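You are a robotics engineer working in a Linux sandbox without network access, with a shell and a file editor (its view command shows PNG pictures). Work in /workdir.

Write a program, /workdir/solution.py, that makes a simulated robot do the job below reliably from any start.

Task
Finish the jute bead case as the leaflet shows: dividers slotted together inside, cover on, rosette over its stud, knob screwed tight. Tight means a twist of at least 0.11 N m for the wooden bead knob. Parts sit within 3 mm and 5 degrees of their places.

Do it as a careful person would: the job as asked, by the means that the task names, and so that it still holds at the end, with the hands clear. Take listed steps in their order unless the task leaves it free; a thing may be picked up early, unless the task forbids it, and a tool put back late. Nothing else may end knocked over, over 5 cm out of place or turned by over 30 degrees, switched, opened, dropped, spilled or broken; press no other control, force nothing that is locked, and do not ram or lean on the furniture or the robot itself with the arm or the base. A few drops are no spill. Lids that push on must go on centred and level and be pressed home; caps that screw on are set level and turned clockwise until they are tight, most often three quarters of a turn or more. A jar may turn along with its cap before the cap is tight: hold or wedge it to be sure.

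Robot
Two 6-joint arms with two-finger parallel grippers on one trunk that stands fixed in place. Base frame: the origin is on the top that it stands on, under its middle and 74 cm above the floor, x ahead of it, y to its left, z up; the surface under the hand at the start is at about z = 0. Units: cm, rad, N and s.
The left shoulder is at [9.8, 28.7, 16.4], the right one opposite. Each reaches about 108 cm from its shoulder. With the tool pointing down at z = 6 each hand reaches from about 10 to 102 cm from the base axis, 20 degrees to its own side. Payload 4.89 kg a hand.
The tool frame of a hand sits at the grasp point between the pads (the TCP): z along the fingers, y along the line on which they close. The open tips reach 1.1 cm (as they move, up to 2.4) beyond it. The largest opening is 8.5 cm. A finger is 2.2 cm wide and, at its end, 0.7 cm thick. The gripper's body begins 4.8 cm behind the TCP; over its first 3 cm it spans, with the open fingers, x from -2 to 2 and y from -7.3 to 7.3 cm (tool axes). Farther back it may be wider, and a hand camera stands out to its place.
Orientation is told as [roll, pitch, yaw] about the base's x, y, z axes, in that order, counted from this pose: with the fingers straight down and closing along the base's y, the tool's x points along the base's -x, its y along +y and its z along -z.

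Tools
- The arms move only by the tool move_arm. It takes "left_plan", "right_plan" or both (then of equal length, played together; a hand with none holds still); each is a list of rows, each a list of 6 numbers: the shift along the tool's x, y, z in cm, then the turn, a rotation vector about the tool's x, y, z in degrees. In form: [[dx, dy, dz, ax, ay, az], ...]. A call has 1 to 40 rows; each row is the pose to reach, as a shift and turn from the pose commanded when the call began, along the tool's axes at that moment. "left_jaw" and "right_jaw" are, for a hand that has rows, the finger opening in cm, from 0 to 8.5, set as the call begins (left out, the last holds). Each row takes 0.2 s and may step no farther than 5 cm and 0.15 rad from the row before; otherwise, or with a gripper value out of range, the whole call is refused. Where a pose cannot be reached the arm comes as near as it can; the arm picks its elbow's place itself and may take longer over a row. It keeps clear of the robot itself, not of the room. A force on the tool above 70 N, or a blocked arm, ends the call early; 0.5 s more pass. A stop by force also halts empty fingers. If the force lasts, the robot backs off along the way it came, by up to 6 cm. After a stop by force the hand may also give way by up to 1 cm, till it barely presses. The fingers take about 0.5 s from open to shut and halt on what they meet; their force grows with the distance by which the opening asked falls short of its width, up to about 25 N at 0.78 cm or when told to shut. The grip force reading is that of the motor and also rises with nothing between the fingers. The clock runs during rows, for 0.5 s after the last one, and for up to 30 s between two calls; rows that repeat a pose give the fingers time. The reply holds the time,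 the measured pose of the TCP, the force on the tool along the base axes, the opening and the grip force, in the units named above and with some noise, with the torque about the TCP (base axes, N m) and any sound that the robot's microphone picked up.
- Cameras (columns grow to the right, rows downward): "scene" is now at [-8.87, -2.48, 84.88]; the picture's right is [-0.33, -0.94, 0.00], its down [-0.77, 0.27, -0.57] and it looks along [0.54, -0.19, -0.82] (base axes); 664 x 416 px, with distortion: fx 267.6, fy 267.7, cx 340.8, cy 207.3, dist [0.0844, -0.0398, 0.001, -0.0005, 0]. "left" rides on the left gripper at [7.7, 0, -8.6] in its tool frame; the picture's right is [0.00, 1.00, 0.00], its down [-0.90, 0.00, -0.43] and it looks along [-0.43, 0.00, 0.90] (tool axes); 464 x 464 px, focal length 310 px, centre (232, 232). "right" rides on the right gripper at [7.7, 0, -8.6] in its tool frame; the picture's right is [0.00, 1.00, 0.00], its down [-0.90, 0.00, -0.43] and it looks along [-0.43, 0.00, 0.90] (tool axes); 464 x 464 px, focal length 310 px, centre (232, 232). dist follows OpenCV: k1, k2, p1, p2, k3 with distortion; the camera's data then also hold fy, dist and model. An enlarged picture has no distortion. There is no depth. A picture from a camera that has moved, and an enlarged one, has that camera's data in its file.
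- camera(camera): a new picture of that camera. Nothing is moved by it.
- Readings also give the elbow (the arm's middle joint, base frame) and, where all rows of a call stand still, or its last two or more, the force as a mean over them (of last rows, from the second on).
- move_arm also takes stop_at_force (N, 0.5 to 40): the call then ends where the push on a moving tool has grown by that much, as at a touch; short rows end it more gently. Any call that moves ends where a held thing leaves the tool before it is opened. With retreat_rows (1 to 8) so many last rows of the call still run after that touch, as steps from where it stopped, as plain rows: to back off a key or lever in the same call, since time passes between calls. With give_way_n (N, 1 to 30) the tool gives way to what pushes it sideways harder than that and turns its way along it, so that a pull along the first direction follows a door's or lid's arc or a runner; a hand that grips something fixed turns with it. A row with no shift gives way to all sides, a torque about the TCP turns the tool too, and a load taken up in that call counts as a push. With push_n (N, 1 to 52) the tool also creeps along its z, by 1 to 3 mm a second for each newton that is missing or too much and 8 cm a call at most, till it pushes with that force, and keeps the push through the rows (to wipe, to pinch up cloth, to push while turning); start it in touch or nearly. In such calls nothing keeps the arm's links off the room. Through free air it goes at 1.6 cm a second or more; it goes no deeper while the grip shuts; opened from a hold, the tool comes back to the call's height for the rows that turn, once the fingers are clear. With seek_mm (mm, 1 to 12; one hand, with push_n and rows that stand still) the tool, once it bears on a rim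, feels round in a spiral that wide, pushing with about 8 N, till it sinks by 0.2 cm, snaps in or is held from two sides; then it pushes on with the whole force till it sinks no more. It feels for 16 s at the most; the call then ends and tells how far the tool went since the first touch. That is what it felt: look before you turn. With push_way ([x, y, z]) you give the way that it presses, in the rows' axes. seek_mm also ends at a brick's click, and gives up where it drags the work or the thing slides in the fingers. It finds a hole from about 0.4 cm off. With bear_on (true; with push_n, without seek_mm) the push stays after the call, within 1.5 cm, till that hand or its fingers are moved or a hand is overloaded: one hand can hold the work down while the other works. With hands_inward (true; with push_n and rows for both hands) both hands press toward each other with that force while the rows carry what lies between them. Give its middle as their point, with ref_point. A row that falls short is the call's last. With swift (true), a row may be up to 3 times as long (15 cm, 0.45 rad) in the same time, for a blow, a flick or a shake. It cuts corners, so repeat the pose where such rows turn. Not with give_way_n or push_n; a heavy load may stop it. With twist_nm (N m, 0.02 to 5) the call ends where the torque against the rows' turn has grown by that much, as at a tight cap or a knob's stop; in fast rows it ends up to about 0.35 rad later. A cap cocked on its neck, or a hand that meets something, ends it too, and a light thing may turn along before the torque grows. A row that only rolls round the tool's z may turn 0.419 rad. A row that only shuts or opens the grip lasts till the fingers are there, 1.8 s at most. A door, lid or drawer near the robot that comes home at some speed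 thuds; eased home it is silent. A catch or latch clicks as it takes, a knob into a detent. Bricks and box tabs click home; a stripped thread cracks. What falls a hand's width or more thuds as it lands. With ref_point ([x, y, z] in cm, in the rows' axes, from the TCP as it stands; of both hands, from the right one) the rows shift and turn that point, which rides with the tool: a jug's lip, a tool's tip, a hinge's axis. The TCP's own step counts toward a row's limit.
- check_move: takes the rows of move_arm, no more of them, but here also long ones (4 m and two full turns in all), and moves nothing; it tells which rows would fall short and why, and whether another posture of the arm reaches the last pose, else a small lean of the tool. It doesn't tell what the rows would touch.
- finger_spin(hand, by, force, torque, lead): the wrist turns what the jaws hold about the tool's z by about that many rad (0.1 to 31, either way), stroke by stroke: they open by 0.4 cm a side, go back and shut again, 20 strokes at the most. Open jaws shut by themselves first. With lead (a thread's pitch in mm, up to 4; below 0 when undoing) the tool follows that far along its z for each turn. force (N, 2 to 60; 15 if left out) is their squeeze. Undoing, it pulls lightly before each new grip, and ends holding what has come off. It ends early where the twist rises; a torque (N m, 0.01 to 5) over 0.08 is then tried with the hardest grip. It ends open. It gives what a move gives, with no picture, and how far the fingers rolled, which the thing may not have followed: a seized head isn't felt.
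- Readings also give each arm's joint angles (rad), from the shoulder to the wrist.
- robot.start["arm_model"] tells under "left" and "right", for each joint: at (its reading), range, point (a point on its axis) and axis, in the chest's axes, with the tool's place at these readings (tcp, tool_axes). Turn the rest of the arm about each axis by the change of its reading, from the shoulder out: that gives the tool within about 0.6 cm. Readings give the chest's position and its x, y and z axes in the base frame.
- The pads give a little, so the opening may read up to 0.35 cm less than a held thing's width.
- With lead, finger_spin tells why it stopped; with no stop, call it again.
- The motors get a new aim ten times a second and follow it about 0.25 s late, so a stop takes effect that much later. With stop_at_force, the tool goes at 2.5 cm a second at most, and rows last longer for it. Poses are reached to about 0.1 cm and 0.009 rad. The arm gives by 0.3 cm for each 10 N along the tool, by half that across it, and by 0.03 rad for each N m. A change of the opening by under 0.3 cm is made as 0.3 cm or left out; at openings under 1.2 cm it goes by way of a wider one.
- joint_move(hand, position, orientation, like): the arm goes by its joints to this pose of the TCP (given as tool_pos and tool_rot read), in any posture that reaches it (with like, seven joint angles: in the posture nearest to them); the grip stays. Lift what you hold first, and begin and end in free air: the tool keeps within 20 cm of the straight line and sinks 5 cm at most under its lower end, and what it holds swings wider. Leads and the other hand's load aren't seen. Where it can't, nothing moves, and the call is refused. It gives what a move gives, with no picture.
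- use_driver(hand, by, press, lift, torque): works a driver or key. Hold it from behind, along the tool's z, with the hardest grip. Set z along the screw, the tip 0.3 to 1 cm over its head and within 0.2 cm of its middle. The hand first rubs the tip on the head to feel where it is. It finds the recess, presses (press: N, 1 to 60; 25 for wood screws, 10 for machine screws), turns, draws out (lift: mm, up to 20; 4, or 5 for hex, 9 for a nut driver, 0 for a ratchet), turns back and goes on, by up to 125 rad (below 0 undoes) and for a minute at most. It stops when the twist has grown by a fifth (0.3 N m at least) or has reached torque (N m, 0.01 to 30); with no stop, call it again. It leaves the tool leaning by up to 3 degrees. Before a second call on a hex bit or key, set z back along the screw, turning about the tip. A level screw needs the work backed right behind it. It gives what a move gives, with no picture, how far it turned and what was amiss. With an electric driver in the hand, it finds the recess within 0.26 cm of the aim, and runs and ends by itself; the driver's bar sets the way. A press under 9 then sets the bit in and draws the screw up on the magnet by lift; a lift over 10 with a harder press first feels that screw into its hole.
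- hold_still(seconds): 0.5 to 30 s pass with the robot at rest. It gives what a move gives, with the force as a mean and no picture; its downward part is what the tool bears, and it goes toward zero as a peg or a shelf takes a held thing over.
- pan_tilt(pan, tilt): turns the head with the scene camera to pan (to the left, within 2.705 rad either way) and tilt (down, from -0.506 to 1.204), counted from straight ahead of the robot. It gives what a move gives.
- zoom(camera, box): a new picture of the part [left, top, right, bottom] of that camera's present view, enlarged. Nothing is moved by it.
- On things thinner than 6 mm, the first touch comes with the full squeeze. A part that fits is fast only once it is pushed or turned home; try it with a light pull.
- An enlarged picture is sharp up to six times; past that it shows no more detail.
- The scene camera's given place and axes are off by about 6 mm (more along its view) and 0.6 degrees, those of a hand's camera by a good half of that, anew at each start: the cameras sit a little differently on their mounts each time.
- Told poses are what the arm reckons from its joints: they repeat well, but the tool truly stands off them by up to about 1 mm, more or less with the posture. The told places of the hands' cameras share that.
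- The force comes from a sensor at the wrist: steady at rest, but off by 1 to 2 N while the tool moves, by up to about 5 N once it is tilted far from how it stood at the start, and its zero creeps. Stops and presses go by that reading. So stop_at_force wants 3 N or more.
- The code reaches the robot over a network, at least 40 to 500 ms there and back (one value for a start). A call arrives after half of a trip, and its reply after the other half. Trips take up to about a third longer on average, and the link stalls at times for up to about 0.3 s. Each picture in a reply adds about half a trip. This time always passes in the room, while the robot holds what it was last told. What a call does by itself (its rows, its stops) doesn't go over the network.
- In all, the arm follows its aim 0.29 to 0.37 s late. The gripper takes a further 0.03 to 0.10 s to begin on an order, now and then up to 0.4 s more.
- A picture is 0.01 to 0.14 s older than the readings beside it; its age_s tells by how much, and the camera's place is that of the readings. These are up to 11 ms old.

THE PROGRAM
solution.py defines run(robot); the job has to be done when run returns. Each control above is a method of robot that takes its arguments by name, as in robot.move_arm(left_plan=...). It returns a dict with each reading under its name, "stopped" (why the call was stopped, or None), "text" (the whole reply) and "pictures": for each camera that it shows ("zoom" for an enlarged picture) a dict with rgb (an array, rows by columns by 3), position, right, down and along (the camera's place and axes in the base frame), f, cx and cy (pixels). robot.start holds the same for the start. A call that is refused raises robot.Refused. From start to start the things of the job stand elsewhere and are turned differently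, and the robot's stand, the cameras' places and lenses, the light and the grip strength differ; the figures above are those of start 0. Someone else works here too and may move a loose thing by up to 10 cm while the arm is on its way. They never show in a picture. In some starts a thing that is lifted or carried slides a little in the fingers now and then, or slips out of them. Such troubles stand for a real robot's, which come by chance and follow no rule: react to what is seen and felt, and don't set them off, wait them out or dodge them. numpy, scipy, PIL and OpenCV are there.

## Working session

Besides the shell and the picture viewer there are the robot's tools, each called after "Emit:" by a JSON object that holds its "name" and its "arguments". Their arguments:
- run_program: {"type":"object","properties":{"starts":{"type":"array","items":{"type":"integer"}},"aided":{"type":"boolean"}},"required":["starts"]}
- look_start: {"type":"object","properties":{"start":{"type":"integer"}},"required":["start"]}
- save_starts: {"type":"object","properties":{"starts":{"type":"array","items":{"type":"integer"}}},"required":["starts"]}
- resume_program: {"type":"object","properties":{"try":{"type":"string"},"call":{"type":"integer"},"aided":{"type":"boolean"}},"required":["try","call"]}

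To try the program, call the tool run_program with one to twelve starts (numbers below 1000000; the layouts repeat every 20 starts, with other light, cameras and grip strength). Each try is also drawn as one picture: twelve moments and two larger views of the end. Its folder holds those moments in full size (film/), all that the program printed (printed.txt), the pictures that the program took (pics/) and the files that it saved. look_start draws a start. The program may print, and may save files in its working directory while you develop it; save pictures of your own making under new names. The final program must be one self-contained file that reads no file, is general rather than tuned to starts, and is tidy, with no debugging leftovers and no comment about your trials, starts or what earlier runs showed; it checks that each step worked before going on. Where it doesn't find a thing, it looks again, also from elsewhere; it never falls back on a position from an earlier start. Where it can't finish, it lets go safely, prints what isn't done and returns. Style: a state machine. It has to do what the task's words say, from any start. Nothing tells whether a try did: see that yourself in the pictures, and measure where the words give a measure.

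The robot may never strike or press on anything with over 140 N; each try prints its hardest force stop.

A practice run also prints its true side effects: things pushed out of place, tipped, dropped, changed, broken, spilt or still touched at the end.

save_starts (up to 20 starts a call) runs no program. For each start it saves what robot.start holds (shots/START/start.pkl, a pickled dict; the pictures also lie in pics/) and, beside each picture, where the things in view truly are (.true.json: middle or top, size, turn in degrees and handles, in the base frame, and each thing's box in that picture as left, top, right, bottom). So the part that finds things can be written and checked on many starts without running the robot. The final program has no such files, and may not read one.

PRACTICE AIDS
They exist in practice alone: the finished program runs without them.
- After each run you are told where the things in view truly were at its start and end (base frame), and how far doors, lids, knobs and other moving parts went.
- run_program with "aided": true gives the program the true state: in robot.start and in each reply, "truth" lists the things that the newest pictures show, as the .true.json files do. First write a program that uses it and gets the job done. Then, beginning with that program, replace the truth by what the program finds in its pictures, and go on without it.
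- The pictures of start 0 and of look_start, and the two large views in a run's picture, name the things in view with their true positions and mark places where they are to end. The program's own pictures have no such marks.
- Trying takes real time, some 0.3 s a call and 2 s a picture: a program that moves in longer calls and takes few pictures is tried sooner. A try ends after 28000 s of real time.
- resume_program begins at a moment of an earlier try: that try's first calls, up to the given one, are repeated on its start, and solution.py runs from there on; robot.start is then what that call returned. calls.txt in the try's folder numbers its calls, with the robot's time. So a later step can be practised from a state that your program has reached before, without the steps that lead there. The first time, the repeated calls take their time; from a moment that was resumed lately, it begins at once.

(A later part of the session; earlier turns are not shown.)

```bash
cd /workdir && cat dev/src/10_* dev/src/40_*
```

```text
"""Finish the jute bead case: dividers, cover, rosette and knob, in the leaflet's order.

Parts are found by fitting edge models to the hand cameras' pictures. A state machine takes
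each part through find, grasp, carry, align, insert and check, and goes back to an earlier
state whenever a picture or a reading shows that a step has not worked.

Lengths are in cm. A pose is a 4 x 4 matrix; a box is the matrix that maps the cube
[-1, 1]^3 onto it. Most functions take stacks of them.
"""
import itertools
from collections import Counter
from contextlib import suppress
from dataclasses import dataclass, replace

import cv2
import numpy as np
from numpy.linalg import inv, norm
from scipy.ndimage import map_coordinates
from scipy.optimize import least_squares
from scipy.spatial.transform import Rotation

X, Y, Z = np.eye(3)
CUBE = np.array(list(itertools.product((-1.0, 1.0), repeat=3)))


# ------------------------------------------------------------------------------- geometry

def unit(v):
    return v / np.maximum(norm(v, axis=-1, keepdims=True), 1e-9)


def frame(position=(0, 0, 0), axes=np.eye(3)):
    position, axes = np.asarray(position, float), np.asarray(axes, float)
    pose = np.zeros(np.broadcast_shapes(position.shape[:-1], axes.shape[:-2]) + (4, 4))
    pose[..., :3, :3], pose[..., :3, 3], pose[..., 3, 3] = axes, position, 1
    return pose


def shift(x=0.0, y=0.0, z=0.0):
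    return frame(np.stack(np.broadcast_arrays(x, y, z), -1))


def rotation(vector):
    matrices = Rotation.from_rotvec(np.reshape(vector, (-1, 3))).as_matrix()
    return matrices.reshape(np.shape(vector)[:-1] + (3, 3))


def turn(axis, degrees):
    return frame(axes=rotation(np.multiply.outer(np.radians(degrees), axis)))


def from_step(step):
    """The pose that a shift and a rotation vector lead to."""
    return frame(step[..., :3], rotation(step[..., 3:]))


def to_step(pose):
    vector = Rotation.from_matrix(pose[..., :3, :3].reshape(-1, 3, 3)).as_rotvec()
    return np.concatenate([pose[..., :3, 3], vector.reshape(pose.shape[:-2] + (3,))], -1)


def swing(a, b):
    """The rotation vector that turns direction a into direction b the short way."""
    axis = np.cross(a, b)
    angle = np.arctan2(norm(axis, axis=-1), np.sum(a * b, -1))
    return unit(axis + 1e-8 * X) * angle[..., None]


def spun_level(pose):
    """The pose turned about its own z until its y lies level."""
    return pose @ turn(Z, np.degrees(np.arctan2(pose[2, 1], pose[2, 0])))


def degrees_between(a, b):
    return np.degrees(np.arccos(np.clip(np.sum(unit(a) * unit(b), -1), -1, 1)))


def carry(pose, points):
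    return points @ np.swapaxes(pose[..., :3, :3], -1, -2) + pose[..., None, :3, 3]


def combos(*ranges):
    return np.array(list(itertools.product(*ranges)), float).T


def box(x, y, z):
    limits = np.sort(np.array([x, y, z], float))
    return frame(limits.mean(1), np.diag(np.diff(limits)[:, 0] / 2))


def beam(a, b, radius):
    """A box round the link from a to b."""
    along = unit(b - a)
    side = unit(np.cross(along, Z + 1e-3 * X))
    half = norm(b - a, axis=-1, keepdims=True) / 2 + radius
    axes = np.stack([along * half, side * radius, np.cross(along, side) * radius], -1)
    return frame((a + b) / 2, axes)


def clearance(movers, obstacles, horizon=2.0):
    """The least gap between each set of boxes (N, K) and the obstacles (J) or (N, J)."""
    def bounds(boxes):
        return boxes[..., :3, 3], np.abs(boxes[..., :3, :3]).sum(-1)

    obstacles = np.broadcast_to(obstacles, (len(movers),) + obstacles.shape[-3:])
    (mid_a, half_a), (mid_b, half_b) = bounds(movers[:, :, None]), bounds(obstacles[:, None])
    n, k, j = np.nonzero((np.abs(mid_a - mid_b) < half_a + half_b + horizon).all(-1))
    a, b = np.swapaxes(movers[n, k, :3, :3], 1, 2), np.swapaxes(obstacles[n, j, :3, :3], 1, 2)
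    crossed = np.cross(a[:, :, None], b[:, None]).reshape(-1, 9, 3)
    axes = unit(np.concatenate([a, b, crossed], 1))
    apart = np.abs(axes @ (movers[n, k, :3, 3:] - obstacles[n, j, :3, 3:]))[..., 0]
    reach = np.abs(axes @ np.swapaxes(np.concatenate([a, b], 1), 1, 2)).sum(-1)
    gaps = np.where(norm(axes, axis=-1) > 0.5, apart - reach, -np.inf).max(1, initial=-np.inf)
    least = np.full(len(movers), horizon, float)
    np.minimum.at(least, n, gaps)
    return least


def ray_depth(origin, rays, solid):
    """How many ray lengths from the origin each ray meets the box; inf where it misses."""
    back = inv(solid)
    start, rays = origin @ back[:3, :3].T + back[:3, 3], rays @ back[:3, :3].T
    rays = np.where(np.abs(rays) < 1e-9, 1e-9, rays)
    middle, half = -start / rays, 1 / np.abs(rays)
    near, far = (middle - half).max(-1), (middle + half).min(-1)
    return np.where((near < far) & (near > 0), near, np.inf)


# ------------------------------------------------------------------------------- one arm

class Setback(Exception):
    """A step has not worked."""


class Dropped(Setback):
    """The hand no longer holds its part."""


TOOL_DOWN = np.diag([-1.0, 1.0, -1.0, 1.0])


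def tool_pose(position, yaw=0.0, pitch=0.0):
    """With a positive pitch the fingers lean toward the hand's camera."""
    return frame(position) @ turn(Z, yaw) @ turn(Y, pitch) @ TOOL_DOWN


def lean_of(tools):
    return degrees_between(tools[..., :3, 2], -Z)


def straight(start, goal, stride=4.0):
    """Poses along the straight line, in steps that the arm accepts."""
    step = difference(start, goal)
    count = int(max(norm(step[:3]) / stride, norm(step[3:]) / 0.13)) + 1
    return nudged(start, np.outer(np.arange(1, count + 1) / count, step))


class Arm:
    def __init__(self, robot, side):
        self.robot, self.side, start = robot, side, robot.start
        self.read(start)
        self.aim, self.jaw = self.tool, self.width
        self.part = self.grip = None  # what it holds, and that part's pose in the tool frame
        self.grasp, self.least_width = None, 0.0
        picture = Shot(start["pictures"][side])
        self.lens = inv(self.tool) @ picture.told
        self.mount, self.cast = np.eye(4), 0.0  # how the camera's place and colours are off
        self.f, self.centre, self.size = picture.f, picture.centre + 0.5, picture.size

        model = start["arm_model"][side]
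        chest = frame(start["chest position"], np.transpose(start["chest axes"]))
        self.base, shoulder, _, elbow, bend, swivel, flange, tcp = carry(
            chest, np.array(model["point"] + [model["tcp"]]))
        axes = np.array(model["axis"]) @ chest[:3, :3].T
        wrist = swivel + axes[5] * ((flange - swivel) @ axes[5])
        self.offsets = (np.array([shoulder, elbow, wrist]) - self.base) @ axes[1]
        self.upper, self.fore = (norm(np.cross(v, axes[1])) for v in (elbow - shoulder, bend - elbow))
        self.neck, self.hand = norm(wrist - swivel), norm(tcp - wrist)
        self.roll_limit = model["range"][6][1] - 0.12

    def read(self, reply):
        side = self.side
        axes = Rotation.from_euler("xyz", reply[side + "_tool_rot"]).as_matrix()
        self.tool = frame(reply[side + "_tool_pos"], axes) @ TOOL_DOWN
        self.width = float(np.clip(reply[side + "_gripper_width"], 0, 8.5))
        self.torque = np.array(reply[side + "_torque"])

    def posture(self, tools):
        """For each tool pose: the links' boxes, the last joint's angle, and if it is in reach."""
        forward = tools[:, :3, 2]
        wrist = tools[:, :3, 3] - self.hand * forward
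        x, y, _ = (wrist - self.base).T
        radius = np.hypot(x, y)
        heading = np.arctan2(y, x) - np.arcsin(np.clip(self.offsets[2] / radius, -1, 1))
        ahead, aside, _ = rotation(np.outer(heading, Z)).transpose(2, 0, 1)
        neck = np.cross(forward, aside)
        swivel = wrist - self.neck * unit(neck)
        out, up = np.sum((swivel - self.base) * ahead, 1), swivel[:, 2] - self.base[2]
        span = np.hypot(out, up)
        rise = np.arctan2(up, out) + np.arccos(np.clip(
            (span ** 2 + self.upper ** 2 - self.fore ** 2) / (2 * span * self.upper), -1, 1))
        elbow = self.base + self.upper * (ahead * np.cos(rise)[:, None] + np.outer(np.sin(rise), Z))
        upper, fore = self.offsets[0] * aside, self.offsets[1] * aside
        bend = swivel - self.offsets[2] * aside + fore
        links = np.stack([beam(self.base + upper, elbow + upper, 6), beam(elbow + fore, bend, 4.6),
                          beam(bend, swivel, 4), beam(swivel, wrist, 4)], 1)
        roll = np.arctan2(np.sum(tools[:, :3, 1] * neck, 1), -np.sum(tools[:, :3, 0] * neck, 1))
        able = ((radius > abs(self.offsets[2]) + 3) & (norm(neck, axis=1) > 0.3) & (span > 14)
                & (span < self.upper + self.fore - 2) & (np.abs(roll) < self.roll_limit))
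        return links, roll, able

    def strain(self, tools):
        """A cost for poses that turn the wrist far, or the camera away from the robot."""
        return np.abs(self.posture(tools)[1]) + degrees_between(tools[:, :3, 0], -X) / 200

    def crossing(self, tools):
        """How far the hand leans over to the other arm's side, from -1 to 1."""
        return tools[:, 1, 2] * np.sign(self.base[1])

    def hand_boxes(self, opening=None, loaded=True):
        boxes = gripper_boxes(self.width if opening is None else opening)
        if loaded and self.part:
            return np.concatenate([self.grip @ self.part.kind.shape.boxes, boxes])
        return boxes

    def body(self, loaded=True):
        """The boxes of the arm as it stands; the camera comes last."""
        return np.concatenate([self.posture(self.tool[None])[0][0],
                               self.tool @ self.hand_boxes(loaded=loaded)])

    def arc(self, start, goal, long_way=False):
        """Poses that swing round the arm's base, three to each step that the arm accepts."""
        ends = np.array([start, goal])
        leans = swing(-Z, ends[:, :3, 2])
        level = rotation(-leans) @ ends[:, :3, :3]
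        yaws = np.unwrap(np.arctan2(-level[:, 1, 0], -level[:, 0, 0]))
        if long_way:
            yaws[1] -= np.copysign(2 * np.pi, yaws[1] - yaws[0])
        x, y, _ = (ends[:, :3, 3] - self.base).T
        values = np.column_stack([np.hypot(x, y), np.unwrap(np.arctan2(y, x)), ends[:, 2, 3], yaws,
                                  leans])
        change = values[1] - values[0]
        length = norm([change[0], change[1] * values[:, 0].max(), change[2]])
        count = 3 * (int(max(length / 4, (abs(change[3]) + norm(change[4:])) / 0.135)) + 1)
        values = values[0] + np.outer(np.arange(1, count + 1) / count, change)
        radius, heading, height, yaw = values[:, :4].T
        return (shift(self.base[0] + radius * np.cos(heading),
                      self.base[1] + radius * np.sin(heading), height)
                @ frame(axes=rotation(values[:, 4:])) @ turn(Z, np.degrees(yaw)) @ TOOL_DOWN)

    def plan(self, poses):
        rows = to_step(inv(self.aim) @ poses)
        return {self.side + "_plan": np.hstack([rows[:, :3], np.degrees(rows[:, 3:])]).tolist()}

    def reaches(self, poses, onward=None):
        """Ask the robot if it can follow these poses, and from there go straight onward."""
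        picked = poses[::-1][::max(2, len(poses) // 30 + 1)][::-1]
        if onward is not None:
            picked = np.concatenate([picked, straight(poses[-1], onward, 0.7)])
        try:
            return "every row is in reach" in self.robot.check_move(**self.plan(picked))["text"]
        except self.robot.Refused:
            return False

    def took(self, reply, goal=None):
        """Note a reply, and tell if the tool got to the goal.

        Rows count from the commanded pose, which is not told. It is the goal where the tool
        got there, and about the measured pose where it did not.
        """
        self.read(reply)
        miss = np.full(6, np.inf) if goal is None else difference(goal, self.tool)
        arrived = norm(miss[:3]) < 0.4 and norm(miss[3:]) < 0.04 and not reply["stopped"]
        on_course = arrived and "commanded pose" not in reply["text"]
        self.aim = nudged(goal, miss / 2) if on_course else self.tool
        if self.part and (self.width < self.least_width or "left the tool" in reply["text"]):
            raise Dropped(f"the {self.part.kind.name} slipped out of the {self.side} hand")
        return arrived

    def follow(self, poses, jaw=None, **options):
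        """Go through the poses and come to rest; tell if the tool got to the last one."""
        if jaw is not None:
            self.jaw = options[self.side + "_jaw"] = float(jaw)
        poses = np.concatenate([poses, poses[-1:]])
        turned = norm(difference(self.aim, poses)[:, 3:], axis=1).max()
        for part in np.array_split(poses, (len(poses) - 1) // (40 if turned < 2.8 else 21) + 1):
            reply = self.robot.move_arm(**self.plan(part), **options)
            if not self.took(reply, part[-1]) or "commanded pose" in reply["text"]:
                return norm(self.tool[:3, 3] - poses[-1, :3, 3]) < 0.15
        return True

    def slide(self, goal, stride=4.0, **options):
        return self.follow(straight(self.aim, goal, stride), **options)

    def set_jaw(self, opening):
        self.follow(np.array([self.aim] * 3), opening)

    @property
    def load(self):
        """The pose of the part in the hand."""
        return self.tool @ self.grip

    def squeeze(self):
        """How the fingers press the part narrower, where it is one that gives."""
        soft = self.part.kind in (LID, FLOWER)
        scale = np.diag([1, self.width / self.grasp.width if soft else 1, 1, 1])
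        return self.tool @ scale @ inv(self.tool)

    def take_up(self, part, pose, grasp):
        self.part, self.grip, self.grasp = part, inv(self.tool) @ pose, grasp
        self.least_width = (min(self.width, grasp.width) + grasp.closed) / 2 - 0.05
        part.pose, part.done = None, False

    def let_go(self):
        """Open the hand just enough, and tell where its part was."""
        pose, self.part = self.load, None
        self.set_jaw(self.grasp.opening)
        return pose

    def picture(self, point=None, radius=0.0):
        """The whole view, or an enlarged one of the sphere round the point."""
        if point is not None:
            local = carry(inv(self.tool @ self.lens @ self.mount), np.array([point]))[0]
            half = max(radius * self.f * norm(local) / max(local[2], 1) ** 2, self.size[0] / 11)
            if half < 0.45 * self.size[0]:
                middle = np.clip(self.centre + self.f * local[:2] / max(local[2], 1), half,
                                 self.size - half)
                corners = np.concatenate([middle - half, middle + half]).astype(int).tolist()
                return self.robot.zoom(camera=self.side, box=corners)["pictures"]["zoom"]
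        return self.robot.camera(camera=self.side)["pictures"][self.side]
```

```bash
cd /workdir && cat dev/src/50_* dev/src/60_*
```

```text
# --------------------------------------------------------- both arms among the known things

BOARD = board_boxes()
TABLE = box((-20, 70), (-85, 85), (-6, 0))
WALL = box((70, 90), (-100, 100), (-6, 100))
MAST = box((-12, 7), (-7, 7), (0, 100))
UNSEEN_BOARD = box((10, 70), (-85, 85), (0, 8))
UNSEEN_LEAFLET = np.array([box((42, 70), (-45, 45), (0, 14)), box((48, 70), (-45, 45), (0, 27))])
LOW_THINGS = 6.8  # nothing on the board is higher, until the cover is on
MARGIN = 0.5


def lowest(boxes):
    return (boxes[..., 2, 3] - np.abs(boxes[..., 2, :3]).sum(-1)).min(-1)


class Cell:
    def __init__(self, robot):
        self.arms = [Arm(robot, "left"), Arm(robot, "right")]
        self.stands = np.array([shift(*arm.base[:2]) @ box((-7, 7), (-7, 7), (0, 23))
                                for arm in self.arms])
        self.board = self.leaflet = None
        self.parts = kit()
        self.cover = next(part for part in self.parts if part.kind is LID)

    def other(self, arm):
        return self.arms[arm is self.arms[0]]

    def nearest_first(self, point):
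        return sorted(self.arms, key=lambda arm: norm(arm.base[:2] - point[:2]))

    def place_of(self, part):
        return (part.on.pose if part.on else self.board) @ part.place

    def things(self, without=(), leaflet=True):
        """The boxes of all that is known to lie or stand on the table."""
        boxes = [TABLE[None]]
        if self.board is not None:
            boxes.append(self.board @ BOARD)
        if leaflet and self.leaflet is not None:
            boxes.append(self.leaflet @ LEAFLET.boxes)
        return np.concatenate(boxes + [part.pose @ part.kind.shape.boxes for part in self.parts
                                       if part.pose is not None and part not in without])

    def slide_board(self, motion):
        """Note that the board has moved, and all that lies on it."""
        for part in self.parts:
            if part.pose is not None and (np.abs(inv(BOARD[0]) @ inv(self.board) @ part.pose)[:2, 3] < 1).all():
                part.pose = motion @ part.pose
        self.board = motion @ self.board

    def may_rest(self, part, poses, slack):
        """At which poses the part lies on something, in nothing, and not where another one is."""
        boxes = part.kind.shape.boxes
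        others = [other for other in self.parts if other is not part and other.pose is not None]
        solid = self.things([each for each in self.parts if each.kind is not LID or not each.done])
        solid = solid[norm(solid[:, :3, :3], axis=1)[:, :2].max(1) > 0.31]  # but for stud and peg
        cores = poses[:, None] @ boxes @ np.diag([0.7, 0.7, 0.7, 1])
        good = clearance(cores, solid, 0) > -slack
        lowered = (shift(z=-0.3 - slack) @ poses[good])[:, None] @ boxes
        good[good] = clearance(lowered, self.things([part], leaflet=False), 0.1) < 0
        for other in others:
            if other.kind in DIVIDERS:
                local = inv(other.pose) @ poses
                within = np.abs(local[:, :3, 3]) < np.diag(other.kind.shape.boxes[0])[:3] + 0.5
                good &= ~(within.all(1) & (np.abs(local[:, 1, 1]) > 0.9))
        return good

    def open_spots(self, near):
        """Places on the table or the board to put a part; the most open and nearest come first."""
        x, y = combos(range(16, 48, 4), range(-40, 41, 4))
        on_board = carry(inv(self.board), np.stack([x, y, 0 * x], 1))
        off_edge = (np.abs(on_board) - np.diag(BOARD[0])[:3])[:, :2].max(1)
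        spots = shift(x, y, BOARD_TOP * (off_edge < 0))
        around = np.concatenate([self.things()[2:], self.stands, [MAST]])
        room = clearance(spots[:, None] @ box((-1, 1), (-1, 1), (0, 2)), around, 9)
        merit = np.minimum(room, np.abs(off_edge) + 3) - norm(spots[:, :3, 3] - near, axis=1) / 15
        return spots[np.argsort(-merit)]

    def ways_out(self, part):
        """Level directions in which the part can slide toward open ground; the best come first."""
        boxes = shift(z=0.3) @ part.pose @ part.kind.shape.boxes
        around = np.concatenate([self.things([part]), self.stands, [MAST, WALL]])
        around = around[around[:, 2, 3] + np.abs(around[:, 2, :3]).sum(1) > lowest(boxes)]
        ways, lengths = turn(Z, np.arange(0, 360, 5))[:, :3, 0], np.arange(1, 13)[:, None]
        shifts = frame(lengths[..., None] * ways).reshape(-1, 1, 4, 4)
        room = clearance(shifts @ boxes, around).reshape(len(lengths), -1)
        free = np.cumprod(room > min(clearance(boxes[None], around)[0], 0) - 0.05, 0)
        merit = (free * (room + 3 - lengths / 20)).max(0) + free[:3].sum(0)
        return ways[np.argsort(-merit)[:free[0].sum()]][:24:2]

    def gaps(self, arm, tools, hand=None, without=(), alone=False):
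        """How much room the arm has at each tool pose; -inf where the pose is out of reach."""
        links, _, able = arm.posture(tools)
        gaps = np.full(len(tools), -np.inf)
        if not able.any():
            return gaps
        links, hand = links[able], tools[able, None] @ (arm.hand_boxes() if hand is None else hand)
        room = [self.things(without), [WALL, MAST]]
        room += [[UNSEEN_BOARD]] if self.board is None else []
        room += [UNSEEN_LEAFLET] if self.leaflet is None else []
        found = [clearance(hand, np.concatenate(room + [self.stands])),
                 clearance(links[:, 1:], np.concatenate(room)), clearance(hand, links[:, :1]) + 0.5]
        if not alone:
            both = np.concatenate([links, hand], 1)
            found.append(clearance(both, self.other(arm).body(), 4) - 1)
        gaps[able] = np.min(found, 0)
        return gaps

    def route(self, arm, start, goal, hand):
        """A clear way to the goal: up as far as needed, across and down. None if there is none.

        Near its ends the way may be as tight as they are, except against the other arm.
        """
        ends = np.array([start, goal])
        near = norm(goal[:2, 3] - start[:2, 3]) < 4
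        leaving = min(self.gaps(arm, ends[:1], hand)[0] - 0.1, MARGIN)
        arriving = min(self.gaps(arm, ends[1:], hand, alone=True)[0] - 0.1, MARGIN)
        bottoms = lowest(ends[:, None] @ hand)
        heights = np.maximum(bottoms.min(), [0] * int(near) + [LOW_THINGS, 11.5, 17, 24, 31])
        for height, long_way in itertools.product(np.unique(heights), (False, True)):
            up, over = shift(z=np.maximum(height - bottoms, 0)) @ ends
            rise, across, fall = straight(start, up), arm.arc(up, over, long_way), straight(over, goal)
            if np.abs(np.diff(arm.posture(np.concatenate([rise, across, fall]))[1])).max() > 1:
                continue
            legs = ((fall, arriving), (rise, leaving),
                    (across, min(leaving, arriving) if near else MARGIN))
            if all(self.gaps(arm, poses, hand).min() > least for poses, least in legs):
                return np.concatenate([rise, rise[-1:], across[2::3], [over], fall])
        return None

    def travel(self, arm, goals, opening=None, onward=None):
        """Go to the first of the goals to which there is a way, and tell which one that was.

        onward holds, for each goal, a pose that the arm has to be able to reach from there.
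        """
        hand = arm.hand_boxes() if opening is None else np.concatenate(
            [arm.hand_boxes(opening), arm.hand_boxes()])
        other = self.other(arm)
        for first_park in (None, arm) if other.part else (None, other, arm):
            if first_park and not self.park(first_park):
                continue
            for index, (goal, end) in enumerate(zip(goals, goals if onward is None else onward)):
                poses = self.route(arm, arm.aim, goal, hand)
                if poses is not None and arm.reaches(poses, end):
                    if not arm.follow(poses, opening):
                        raise Setback(f"the {arm.side} arm was stopped on its way")
                    return index
        return None

    def park(self, arm):
        """Draw the arm back to its own side, if need be sideways first; tell if it has moved."""
        home, hand = tool_pose((36, 0.85 * arm.base[1], 33)), arm.hand_boxes()
        if norm(difference(arm.tool, home)) < 1:
            return False
        tight = min(self.gaps(arm, arm.aim[None])[0] - 0.1, MARGIN)
        ways = [0 * Y, np.sign(arm.base[1]) * Y, -arm.aim[:3, 2], -X, X]
        for distance, way in itertools.product((8, 16), ways):
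            escape = straight(arm.aim, frame(distance * way) @ arm.aim, 2)
            if self.gaps(arm, escape).min() > tight:
                onward = self.route(arm, escape[-1], home, hand)
                if onward is not None and arm.reaches(np.concatenate([escape, onward])):
                    return arm.follow(np.concatenate([escape, onward]))
        return False

    def shoot(self, arm, point=None, radius=0.0, without=()):
        screens = np.concatenate([arm.body(False)[:-1], self.other(arm).body(False)])
        shot = Shot(arm.picture(point, radius), arm.mount, arm.cast, screens)
        return shot.expect(self.things(without))

    def viewpoints(self, arm, point, distance):
        """Tool poses that have the point in view; the present one is the first if it does."""
        yaw, pitch, u, v = combos(range(-165, 181, 15), range(-45, 46, 15), (-0.3, 0, 0.3),
                                  (-0.35, -0.1))
        tools = tool_pose((0, 0, 0), yaw, pitch)
        cameras = tools @ arm.lens
        rays = unit(np.einsum("nij,nj->ni", cameras[:, :3, :3], np.stack([u, v, u * 0 + 1], 1)))
        tools[:, :3, 3] = point - distance * rays - cameras[:, :3, 3]
        x, y, z = carry(inv(arm.aim @ arm.lens), np.array([point]))[0]
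        if 0.8 < z / distance < 1.2 and abs(x) < 0.4 * z and -0.45 * z < y < 0.03 * z:
            tools = np.concatenate([[arm.aim], tools])
        return tools

    def look(self, arm, points, radius, distance, unlike=(), apart=30, without=(), face=None):
        """Take a picture of the points along a clear line of sight that differs from those of
        the other eyes. None if the arm finds no such place."""
        middle = np.mean(points, 0)
        tools = self.viewpoints(arm, middle, distance)
        eyes = (tools @ arm.lens)[:, :3, 3]
        rays = unit(middle - eyes)
        step = difference(arm.aim, tools)
        costs = norm(step[:, :3], axis=1) / 12 + norm(step[:, 3:], axis=1) + lean_of(tools) / 50
        costs += np.maximum(degrees_between(rays, -Z) - 55, 0) / 2
        if face is not None:
            costs += 20 * np.maximum(0.5 - np.abs(rays @ face), 0)
        for eye in unlike:
            costs += np.maximum(apart - degrees_between(rays, middle - eye), 0) / 2
        hidden = np.zeros((len(eyes), len(points)), bool)
        for solid in np.concatenate([self.things(without), self.other(arm).body(False)]):
            hidden |= ray_depth(eyes[:, None], points - eyes[:, None], solid) < 0.97
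        order = np.argsort(costs + 12 * hidden.mean(1))
        other = self.other(arm)
        leeway_of_other = np.concatenate(shift(z=[-6, 3] if other.part else [0])[:, None] @ other.body())
        for batch in np.array_split(order, 8):
            goals = tools[batch[self.gaps(arm, tools[batch]) > 1.5]]
            goals = goals[clearance(goals[:, None] @ arm.hand_boxes(), leeway_of_other, 4) > 3]
            if not len(goals):
                continue
            if np.allclose(goals[0], arm.aim) or self.travel(arm, goals[:24:4]) is not None:
                return self.shoot(arm, middle, radius, without)
        return None


    def views(self, points, radius, distance, count, without=(), face=None, unlike=()):
        """Pictures of the points from different sides, by the nearer hand if it can."""
        shots = []
        for arm in self.nearest_first(np.mean(points, 0)):
            while len(shots) < count and not arm.part:
                eyes = [*unlike, *(shot.eye for shot in shots)]
                shot = self.look(arm, points, radius, distance, eyes, 45, without, face)
                if not shot:
                    break
                shots.append(shot)
        return shots

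# --------------------------------------------------------------------- looking for things

def level_poses(xs, ys, z, yaws):
    x, y, yaw = combos(xs, ys, yaws)
    return shift(x, y, z) @ turn(Z, yaw)


def varied(poses, radius, grain):
    """The indices of the poses that differ from all earlier ones by about the grain."""
    keys = np.hstack([poses[:, :3, 3], radius / 2 * poses[:, :3, 2]]) / grain
    return np.sort(np.unique(np.rint(keys), axis=0, return_index=True)[1])


def most_likely(shape, shots, seeds, blur, count=400):
    """The seeds that a quick look with a few of the shape's edges favours."""
    return seeds[np.argsort(-scores(shape.thinned(50), shots, seeds, blur))[:count]]


def variants(shape, poses):
    """Poses that are easily mistaken for these: close by, turned over, or slid along."""
    flipped = np.concatenate([poses, poses @ turn(X, 180)])
    found = [scatter(poses, leeway(0.2, 5), 100), flipped]
    if shape.sides:
        found.append((flipped[:, None] @ shift(np.arange(-7, 7, 0.25))).reshape(-1, 4, 4))
    return np.concatenate(found)


def resting_fits(cell, part, shots, seeds):
    """The distinct fits of a part that lies among the known things; the best comes first."""
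    shape = part.kind.shape
    seeds = most_likely(shape, shots, seeds[cell.may_rest(part, seeds, 0.5)], 0.25, 3000)
    seeds = seeds[varied(seeds, shape.radius, 0.4)[:600]]
    fits = best_fits(shape, shots, seeds, leeway(0.6, 15), 0.25, 60)
    for polish in (True, False):
        poses = np.reshape([fit.pose for fit in fits], (-1, 4, 4))
        possible = cell.may_rest(part, poses, 0.3)
        fits, poses = list(itertools.compress(fits, possible)), poses[possible]
        fits = [fits[index] for index in varied(poses, shape.radius, 1.5)[:6]]
        if polish:
            for fit in list(fits):
                fits += best_fits(shape, shots, variants(shape, fit.pose[None]), leeway(0.4, 10),
                                  0.1, 8)
            fits.sort(key=lambda fit: -fit.score)
    return fits


def grounded(cell, part, shots, pose):
    """The pose, fitted anew at the height at which the part rests on what is under it."""
    shape = replace(part.kind.shape, roughness=0.1)
    poses = scatter(pose, leeway((0.1, 0.1, 0.3), 2.5), 3000)
    poses = poses[clearance(poses[:, None] @ shape.boxes, cell.things([part]), 0) > -0.1]
    if not len(poses) or abs(poses[:, 2, 3].min() + 0.08 - pose[2, 3]) > 0.45:
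        return pose
    resting = shift(z=0.08) @ poses[poses[:, 2, 3].argmin()]
    return fit_near(shape, shots, resting, leeway((0.25, 0.25, 0.01), 3), 300).pose


def register(shot, shape, pose):
    """Correct the camera's pose by a thing whose pose is known; gives that thing's fit."""
    fit = fit_near(shape, [shot], pose, leeway(0.15, 0.1), 200)
    if fit.seen and fit.expected[0] > 20:
        shot.camera = pose @ inv(fit.pose) @ shot.camera
    return fit


def best_level(shape, shots, seeds, blur):
    """The best fits of a thing that stands level, from a grid of seeds."""
    play = leeway((2 * blur, 2 * blur, 0.05), (0.1, 0.1, 4))
    return best_fits(shape, shots, most_likely(shape, shots, seeds, blur), play, blur)


def mounted(shots, mount):
    for shot in shots:
        shot.camera = shot.told @ mount
    return shots


def reconcile(views, board):
    """The camera's mount and the board's pose that agree best with these views of the case."""
    guess = frame((*board[:2, 3], 0), board[:3, :3])
    spread = np.array([0.5] * 3 + [0.008] * 3 + [2, 2, 0.03, 0.001, 0.001, 0.1])

    def poses(x):
        return from_step(x[:6]), nudged(guess, x[6:])

    def misfit(x):
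        mount, board = poses(x)
        return np.concatenate([root @ difference(told @ mount @ seen, board)
                               for told, seen, root in views] + [x / spread])

    return poses(least_squares(misfit, np.zeros(12)).x)


def calibrate(shots, board):
    """The camera's true place on its mount, and the board's pose, from views of the case.

    The rim's edges are easily mistaken for each other, so at first any view may be left out.
    """
    mount = np.eye(4)
    for play, tries, count in ((leeway(0.8, (1, 1, 2)), 2000, 3), (leeway(0.1, 0.3), 600, 4)):
        fits = [(shot, fit_near(CASE, [shot], board, play, tries)) for shot in mounted(shots, mount)]
        views = [(shot.told, inv(shot.camera) @ fit.pose, np.linalg.cholesky(fit.information).T)
                 for shot, fit in fits if fit.support > 0.75 and fit.expected[0] > 50]
        if len(views) < 3:
            raise Setback("the case was not seen well enough to calibrate a camera")
        choices = itertools.combinations(views, min(count, len(views)))
        mount, board = max((reconcile(some, board) for some in choices),
                           key=lambda it: scores(CASE, mounted(shots, it[0]), it[1][None], 0.07))
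    return mount, board


def colour_cast(shots, board):
    """How far a camera's colours are off, going by the grey board beside the case."""
    points = carry(board, rectangle(26, 18, BOARD_TOP, 0)[:, :3])
    pixels = [(shot, shot.project(points[shot.sees(points)])[0].astype(int)) for shot in shots]
    greys = np.vstack([shot.colours[at[:, 1], at[:, 0]] for shot, at in pixels])
    return np.median(greys, 0) * (0, 1, 1)


def red_spots(shot, shape, count=4):
    """Where lines of sight to things of this size and reddish colour meet the surface behind."""
    height, width = shot.depth.shape
    radius = shape.boxes[0, 0, 0]
    redness = cv2.GaussianBlur(shot.colours[..., 1] - 0.3 * shot.unlike(shape.colour), (0, 0), 2)
    u, v = 2 * np.float32(np.meshgrid(np.arange(width), np.arange(height)))
    size = np.float32(radius * shot.f / shot.depth)

    def around(scale):
        return np.sort([cv2.remap(redness, u + size * float(scale * np.cos(a)),
                                  v + size * float(scale * np.sin(a)), cv2.INTER_LINEAR,
                                  borderMode=cv2.BORDER_REPLICATE)
                        for a in np.arange(10) * np.pi / 5], 0)

    contrast = cv2.GaussianBlur(around(0.6)[2:].mean(0) - around(1.6)[-3], (0, 0), 1.5)
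    points = shot.eye + shot.rays(np.dstack([u, v])) * shot.depth[..., None]
    contrast[(points[..., 2] > 11) | (shot.depth > 100)] = 0
    spots = []
    for _ in range(count):
        at = np.unravel_index(contrast.argmax(), contrast.shape)
        if contrast[at] > 0.06:
            spots.append(points[at])
        contrast[np.hypot(u - u[at], v - v[at]) < 2 * size[at]] = 0
    return spots


def round_poses(shape, shots):
    """Poses of a red round part at the spots in the shots, with its axis any way."""
    rng, seeds, radius = np.random.default_rng(0), [NO_BOXES], shape.boxes[0, 0, 0]
    for shot in shots:
        for point in red_spots(shot, shape):
            back = unit(shot.eye - point)
            centres = (point + np.outer(rng.uniform(0.2, 2.0, 900) / max(back[2], 0.5), back)
                       + rng.normal(size=(900, 3)) * 0.12 * radius)
            axes = unit(rng.normal(size=(900, 3)) * (1, 1, radius ** 2 / 1.4))
            seeds.append(frame(centres, rotation(swing(Z, axes))))
    return np.concatenate(seeds)


def straight_edges(shape, shots):
    """The ends of straight edges in space, from the segments that pairs of shots share."""
    runs = [(shot.eye, shot.rays(shot.edge_map(shape).segments())) for shot in shots]
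    found = [np.zeros((0, 2, 3))]
    for (eye, rays), (other_eye, other_rays) in itertools.combinations(runs, 2):
        i, j = np.indices((len(rays), len(other_rays))).reshape(2, -1)
        eyes, pairs = np.array([eye, other_eye]), np.stack([rays[i], other_rays[j]], 1)
        planes = unit(np.cross(pairs[:, ::-1, 0], pairs[:, ::-1, 1]))
        slant = np.einsum("nsek,nsk->nse", pairs, planes)
        depth = np.sum((eyes[::-1] - eyes) * planes, -1)[..., None] / (slant + 1e-12)
        ends = (eyes[:, None] + depth[..., None] * pairs).reshape(-1, 4, 3)
        along = np.cross(planes[:, 0], planes[:, 1])
        reach = np.einsum("nek,nk->ne", ends, unit(along))
        spans = np.sort(reach.reshape(-1, 2, 2))
        shared = spans[..., 1].min(1) - spans[..., 0].max(1)
        good = ((norm(along, axis=1) > 0.15) & (shared > 2) & (shared > 0.3 * np.ptp(reach, axis=1))
                & (depth > 5).all((1, 2)) & (np.abs(ends[..., 2] - 6) < 6.6).all(1))
        outer = np.stack([reach.argmin(1), reach.argmax(1)], 1)
        found.append(np.take_along_axis(ends, outer[..., None], 1)[good])
    return np.concatenate(found)


def flat_poses(shape, shots, count=250):
    """Poses that lay a side of the shape along one of the straight edges that the shots show."""
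    ends = straight_edges(shape, shots)
    if not len(ends):
        return NO_BOXES
    lengths = norm(ends[:, 1] - ends[:, 0], axis=1)
    lines = frame(ends.mean(1), rotation(swing(X, unit(ends[:, 1] - ends[:, 0]))))
    rod = Shape(line(-1.5 * X, 1.5 * X, Z, -Z, 0.3), NO_BOXES, shape.contrasts)
    merit = scores(rod, shots, lines, 0.1) * lengths ** 0.3 * (lengths < 2.2 * shape.radius)
    best = np.argsort(-merit)[:count]
    seeds = []
    for (side, length), end in itertools.product(shape.sides, (-0.5, 0, 0.5)):
        placed = lines[best] @ shift(end * (length - lengths[best]))
        seeds.append(placed[:, None] @ turn(X, np.arange(0, 360, 9)) @ inv(side))
    return np.reshape(seeds, (-1, 4, 4))
```

```bash
cd /workdir && sed -n 1,330p dev/src/70_*
```

```text
# ---------------------------------------------------------------------- the state machine

STANDOFF = 5.0  # from where a grasp is checked and approached
BACK_OFF = shift(z=-np.linspace(0, STANDOFF, 5))
STEEPEST = 65  # degrees that a hand may lean
MEETING_POINTS = shift(*combos((22, 28, 34), (0,), (14, 20)))  # where a part may change hands
SETBACKS_PER_PART = 8


class Job:
    """Each state is a method that returns the next state."""

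    def __init__(self, robot):
        self.robot, self.cell = robot, Cell(robot)
        self.part = self.arm = self.grasp = self.goal = None
        self.eyes, self.fumbles = [], 0  # the side views and the setbacks in the present grasp
        self.setbacks, self.presses = Counter(), Counter()

    def run(self):
        state = self.survey
        while state:
            try:
                state = state()
            except (Setback, self.robot.Refused) as trouble:
                state = self.after(trouble)

    def after(self, trouble):
        """The state in which to go on after a setback."""
        print(f"Setback: {trouble}")
        self.setbacks[self.part] += 1
        if isinstance(trouble, Dropped):
            return self.note_drop
        if self.spent:
            return self.give_up
        if not self.part:
            return self.survey
        if self.holder:
            self.fumbles += 1
            return self.next_part if self.fumbles < 3 else self.set_down
        return self.review if self.part.done else self.find

    @property
    def spent(self):
        return self.setbacks[self.part] > SETBACKS_PER_PART

    @property
    def holder(self):
        return next((arm for arm in self.cell.arms if arm.part), None)

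    @property
    def due(self):
        """The first part that is not in its place."""
        return next((part for part in self.cell.parts if not part.done), None)

    # ---- getting to know the table

    def overview(self, arm, x, y):
        """A picture from high up."""
        goals = tool_pose((x, y, 36), np.array([0, 30, -30]), 5)
        if self.cell.travel(arm, goals[self.cell.gaps(arm, goals, alone=True) > 1]) is None:
            raise Setback(f"the {arm.side} arm found no way to a place over the table")
        return self.cell.shoot(arm)

    def survey(self):
        """Find the case and the leaflet from above."""
        cell, attempt = self.cell, self.setbacks[None]
        cell.board = cell.leaflet = None
        for arm in cell.arms:
            arm.slide(shift(z=max(37 - arm.aim[2, 3], 0)) @ arm.aim, jaw=8.5)
        x, y = 36 + 5 * (-1) ** attempt * (attempt > 0), 19 + 4 * (attempt % 3)
        shots = [self.overview(arm, x, np.copysign(y, arm.base[1])) for arm in cell.arms]
        grid = level_poses(np.arange(18, 46), np.arange(-20, 21), 0, range(0, 180, 6))
        case = max((best_level(CASE, [shot], grid, 0.45)[0] for shot in shots),
                   key=lambda fit: fit.score)
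        grid = level_poses(np.arange(36, 62, 1.2), np.arange(-36, 37, 1.2), 0, range(-24, 25, 3))
        leaflet = best_level(LEAFLET, shots, grid, 0.6)[0]
        if case.support < 0.5:
            raise Setback("the case was not found")
        racked = [sum(scores(replace(part.kind.shape, colour=()), shots, pose[None], 0.4)[0]
                      for part, pose in zip(cell.parts, self.racked(board)))
                  for board in case.pose @ HALF_TURN]
        cell.board = case.pose @ HALF_TURN[np.argmax(racked)]
        cell.leaflet = leaflet.pose if leaflet.support > 0.4 else None
        return self.calibrate

    @staticmethod
    def racked(board):
        return board @ shift(np.array(RACKS), 0, BOARD_TOP + 1.9) @ turn(Z, 90)

    def calibrate(self):
        """Look at the case's rim from several sides with each hand's camera."""
        cell, boards = self.cell, []
        middle = cell.board[:3, 3] + Z * RIM
        for arm in cell.arms[::-1]:
            cell.park(cell.other(arm))
            inward, shots, arm.cast = -np.sign(arm.base[1]), [], 0.0
            for yaw, pitch, distance in ((90, -5, 24), (0, 10, 20), (-90, 15, 22), (-20, -15, 26)):
                tools = tool_pose((0, 0, 0), inward * yaw + np.array([0, 20, -20]), pitch)
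                cameras = tools @ arm.lens
                rays = cameras[:, :3, :3] @ unit(np.array([0, -0.15, 1]))
                tools[:, :3, 3] = middle - distance * rays - cameras[:, :3, 3]
                if cell.travel(arm, tools[cell.gaps(arm, tools) > 1.5]) is not None:
                    shots.append(cell.shoot(arm).expect(NO_BOXES))
            arm.mount, board = calibrate(shots, cell.board)
            shots = [shot.expect(cell.things()) for shot in mounted(shots, arm.mount)]
            arm.cast = colour_cast(shots, board)
            boards.append(board)
        if norm(difference(*boards)[:3]) > 0.3:
            raise Setback("the two cameras disagree on where the case is")
        cell.board = nudged(boards[0], difference(*boards) / 2)
        return self.take_stock

    def take_stock(self):
        """Note roughly where every part lies, so that the hands keep clear of it."""
        cell = self.cell
        for part, pose in zip(cell.parts, self.racked(cell.board)):
            part.pose = pose
        beside = carry(cell.board, np.array([(-26, 0, 2)]))
        points = beside + ring(12, 0, count=8)[:, :3]
        shots = self.views(None, points, 40, 44, 2)
        for part in cell.parts[len(RACKS):]:
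            fits = self.spot(part, shots)
            part.pose = fits[0].pose if fits and fits[0].seen else None
            part.near = beside[0]
        return self.next_part

    def next_part(self):
        if self.holder:
            self.part = self.holder.part
            return self.carry_over if self.part is self.due else self.set_down
        self.part = self.due
        return self.finish if self.spent or not self.part else self.find

    def review(self):
        """Follow the board if it has slid, and make sure that what is on top is still there."""
        cell = self.cell
        shape, pose = (COVER, cell.cover.pose) if cell.cover.done else (CASE, cell.board)
        shots = cell.views(shape.landmarks(pose), 12, 25, 2, [cell.cover])
        fit = fit_near(shape, shots, pose, leeway((1, 1, 0.03), (0.05, 0.05, 3)), 2000)
        if fit.support > 0.8 and norm(shape.landmarks(fit.pose) - shape.landmarks(pose)) > 0.7:
            cell.slide_board(fit.pose @ inv(pose))
        shots = [self.registered(shot) for shot in shots]
        for part in cell.parts:
            if part.done and part.kind not in DIVIDERS:
                showing = [shot.expect(cell.things([part])) for shot in shots]
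                if not (fit_near(part.kind.shape, showing, part.pose, leeway(0.1, 1), 200).seen
                        or self.examine(part, part.pose) and self.in_place(part)):
                    self.part, part.done = part, False
                    raise Setback(f"the {part.kind.name} has left its place")
        return self.next_part

    # ---- finding a part

    def spot(self, part, shots, guess=None):
        """Where the part may lie, going by these shots; the best fit comes first."""
        shape = part.kind.shape
        if not shape.sides:
            seeds = [round_poses(shape, shots)]
        else:
            seeds = [flat_poses(shape, shots) if guess is None else NO_BOXES]
        if guess is not None:
            seeds.append(scatter(guess, leeway(0.4, 4), 600))
        elif part.kind is LID:
            grid = level_poses(np.arange(15, 52), np.arange(-55, 56), BOARD_TOP + 0.7,
                               range(0, 180, 6))
            grid = grid[np.any([shot.sees(grid[:, :3, 3] + Z) for shot in shots], 0)]
            seeds.append(np.reshape([fit.pose for fit in best_level(shape, shots, grid, 0.45)],
                                    (-1, 4, 4)))
        return resting_fits(self.cell, part, shots, np.concatenate(seeds))

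    def views(self, part, points, radius, distance, count, face=None, earlier=()):
        """The earlier shots and enough new ones, registered."""
        eyes = [shot.eye for shot in earlier]
        shots = self.cell.views(points, radius, distance, count - len(eyes), [part], face, eyes)
        return [*earlier, *map(self.registered, shots)]

    def registered(self, shot):
        """The shot, with its camera's pose corrected by the case while its rim is bare."""
        if not self.cell.cover.done and self.part is not self.cell.cover:
            register(shot, CASE, self.cell.board)
        return shot

    def examine(self, part, guess):
        """Look closely at where the part may be, and again while in doubt; tell if it is there."""
        shape, shots = part.kind.shape, []
        for _ in range(3):
            shots = self.views(part, shape.landmarks(guess), shape.radius + 2.5,
                               17 + 0.6 * shape.radius, max(len(shots) + 1, 2),
                               part.kind.face(guess), shots)
            fits = self.spot(part, shots, guess) if len(shots) > 1 else []
            if not fits or fits[0].support < 0.5:
                return False
            best, moved = fits[0], norm((fits[0].pose - guess)[:3, 3]) > 2
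            guess, shots = best.pose, [] if moved else shots
            confirmed = best.seen and np.sum(best.found > 10) > 1 and not moved
            if confirmed and best.support > 0.85:
                break
        if confirmed and part.kind in DIVIDERS:
            part.pose = grounded(self.cell, part, shots, guess)
        elif confirmed:
            part.pose = spun_level(guess) if part.on else guess
        return confirmed

    def find(self):
        """Make sure of the part where it was last seen."""
        part = self.part
        if part.pose is None:
            return self.search
        if self.examine(part, part.pose):
            return self.judge
        part.near, part.pose = part.pose[:3, 3], None
        return self.search

    def search(self):
        """Look round where the part was last, and then over the rest of the table."""
        part = self.part
        grid = sorted(itertools.product((20, 40), range(-44, 45, 22)),
                      key=lambda spot: norm(spot - part.near[:2]))
        for x, y in [part.near[:2], *grid]:
            points = (x, y, 3) + ring(7, 0, count=8)[:, :3]
            shots = self.views(part, points, 16, 30, 3)
            for fit in self.spot(part, shots)[:2]:
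                if fit.support > 0.5 and fit.stained < 0.5 and self.examine(part, fit.pose):
                    return self.judge
        raise Setback(f"the {part.kind.name} was not found")

    def offset(self, part):
        """How far the part lies from its place, in cm and in degrees."""
        place = nearest_place(part, part.pose, self.cell.place_of(part))
        step = difference(part.pose, place)
        return norm(step[:3]), np.degrees(norm(step[3:]))

    def in_place(self, part):
        return all(np.less(self.offset(part), part.kind.slack))

    def judge(self):
        """Decide what is left to do with a part that has just been seen."""
        cell, part = self.cell, self.part
        distance, angle = self.offset(part)
        if part is not self.due:
            part.done = distance < 1
            return (self.unscrew if part.kind is BEAD else self.reach) if part.done else self.next_part
        if part.kind is BEAD:
            return self.screw if distance < BEAD.thread + 0.3 and angle < 15 else self.reach
        if self.in_place(part):
            return self.tick_off
        if self.engaged(part) and self.presses[part] < 3:
            return self.press
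        later = cell.parts[cell.parts.index(part):]
        return self.make_way if any(each.on and each.done for each in later) else self.reach

    def make_way(self):
        """Turn to the last part that was put on, which has to come off for an earlier one."""
        for part in self.cell.parts:
            if part.done:
                self.part, part.pose = part, self.cell.place_of(part)
        return self.find

    def engaged(self, part):
        """Whether the part is a divider that stands partly in its place."""
        local = inv(nearest_place(part, part.pose, self.cell.place_of(part))) @ part.pose
        return (part.kind in DIVIDERS and np.all(np.abs(local[:3, 3]) < (0.8, 0.25, 2.8))
                and degrees_between(local[:3, 1], Y) < 7 and degrees_between(local[:3, 0], X) < 25)

    def tick_off(self):
        part = self.part
        distance, angle = self.offset(part)
        print(f"The {part.kind.name} is seen {10 * distance:.1f} mm and {angle:.1f} degrees "
              "from its place.")
        part.pose, part.done = nearest_place(part, part.pose, self.cell.place_of(part)), True
        return self.next_part if self.due else self.review

    # ---- taking a part

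    def placings(self, arm, grip, opening):
        """Tool poses that put the part in its place when held so, the easiest first."""
        cell, part = self.cell, self.part
        tools = shift(z=part.kind.thread) @ cell.place_of(part) @ part.kind.symmetries @ inv(grip)
        tools = tools[lean_of(tools) < STEEPEST]
        for height in (0, part.kind.hover):
            gaps = cell.gaps(arm, shift(z=height) @ tools, gripper_boxes(opening), [part], True)
            tools = tools[gaps > 0.1]
        turning = norm(difference(arm.aim, tools)[:, 3:], axis=1)
        return tools[np.argsort(arm.strain(tools) + turning / 2 + 4 * arm.crossing(tools))]

    def handovers(self, giver, grip, opening):
        """Ways to pass the part on: where it is held out, and the other hand's grasp of it."""
        cell, part, taker = self.cell, self.part, self.cell.other(giver)
        in_the_way = np.concatenate(inv(grip) @ BACK_OFF[:, None] @ gripper_boxes(opening))
        grasps = [grasp for grasp in part.kind.grasps if len(grasp.way) == 1]
        hands = np.array([np.concatenate(grasp.tool @ BACK_OFF[::2, None] @ gripper_boxes(grasp.opening))
                          for grasp in grasps])
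        apart = np.concatenate([clearance(some, in_the_way, 2.5) for some in np.array_split(hands, 20)])
        for index in np.argsort([grasp.cost for grasp in grasps] - 6 * apart):
            grasp = grasps[index]
            tools = np.array([inv(grip), grasp.tool])
            if (apart[index] < 1.6 or degrees_between(*tools[:, :3, 2]) > 2 * STEEPEST
                    or not len(self.placings(taker, grasp.grip, grasp.opening))):
                continue
            upright = frame(axes=rotation(swing(unit(tools[:, :3, 2].sum(0)), -Z)))
            poses = np.concatenate(MEETING_POINTS[:, None] @ ANY_TURN @ upright)
            giving, taking = poses @ tools[0], poses @ tools[1]
            room = np.min([cell.gaps(giver, giving, gripper_boxes(opening), [part], True),
                           cell.gaps(taker, taking, gripper_boxes(grasp.opening), [part], True),
                           clearance(giver.posture(giving)[0], taker.posture(taking)[0], 4) - 2], 0)
            costs = (8 * giver.crossing(giving) + giver.strain(giving) + taker.strain(taking)
                     + poses[:, 2, 3] / 10 - np.maximum(room, 0))
            if (room > 1).any():
                yield poses[np.where(room > 1, costs, np.inf).argmin()], grasp

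    def grasps(self, arm):
        """The grasps for which this arm has room, the easiest first."""
        cell, part = self.cell, self.part
        tools = part.pose @ np.array([grasp.tool for grasp in part.kind.grasps])
        costs = [grasp.cost for grasp in part.kind.grasps] + lean_of(tools) / 12 + arm.strain(tools)
        for index in np.argsort(costs):
            grasp = part.kind.grasps[index]
            way = part.pose @ grasp.way
            if lean_of(way[0]) < STEEPEST and all(
                    cell.gaps(arm, poses, gripper_boxes(opening), [part], True).min() > 0
                    for poses, opening in ((way, grasp.opening), (way[-1:], grasp.width),
                                           (way[0] @ BACK_OFF[1:], grasp.opening))):
                yield grasp

    def reach(self):
        """Bring a hand to a grasp that lets it place the part, or pass it on, or at least shift it."""
        cell, part = self.cell, self.part
        arms = cell.nearest_first(part.pose[:3, 3])
        tests = ((lambda *hold: len(self.placings(*hold)), 40),
```

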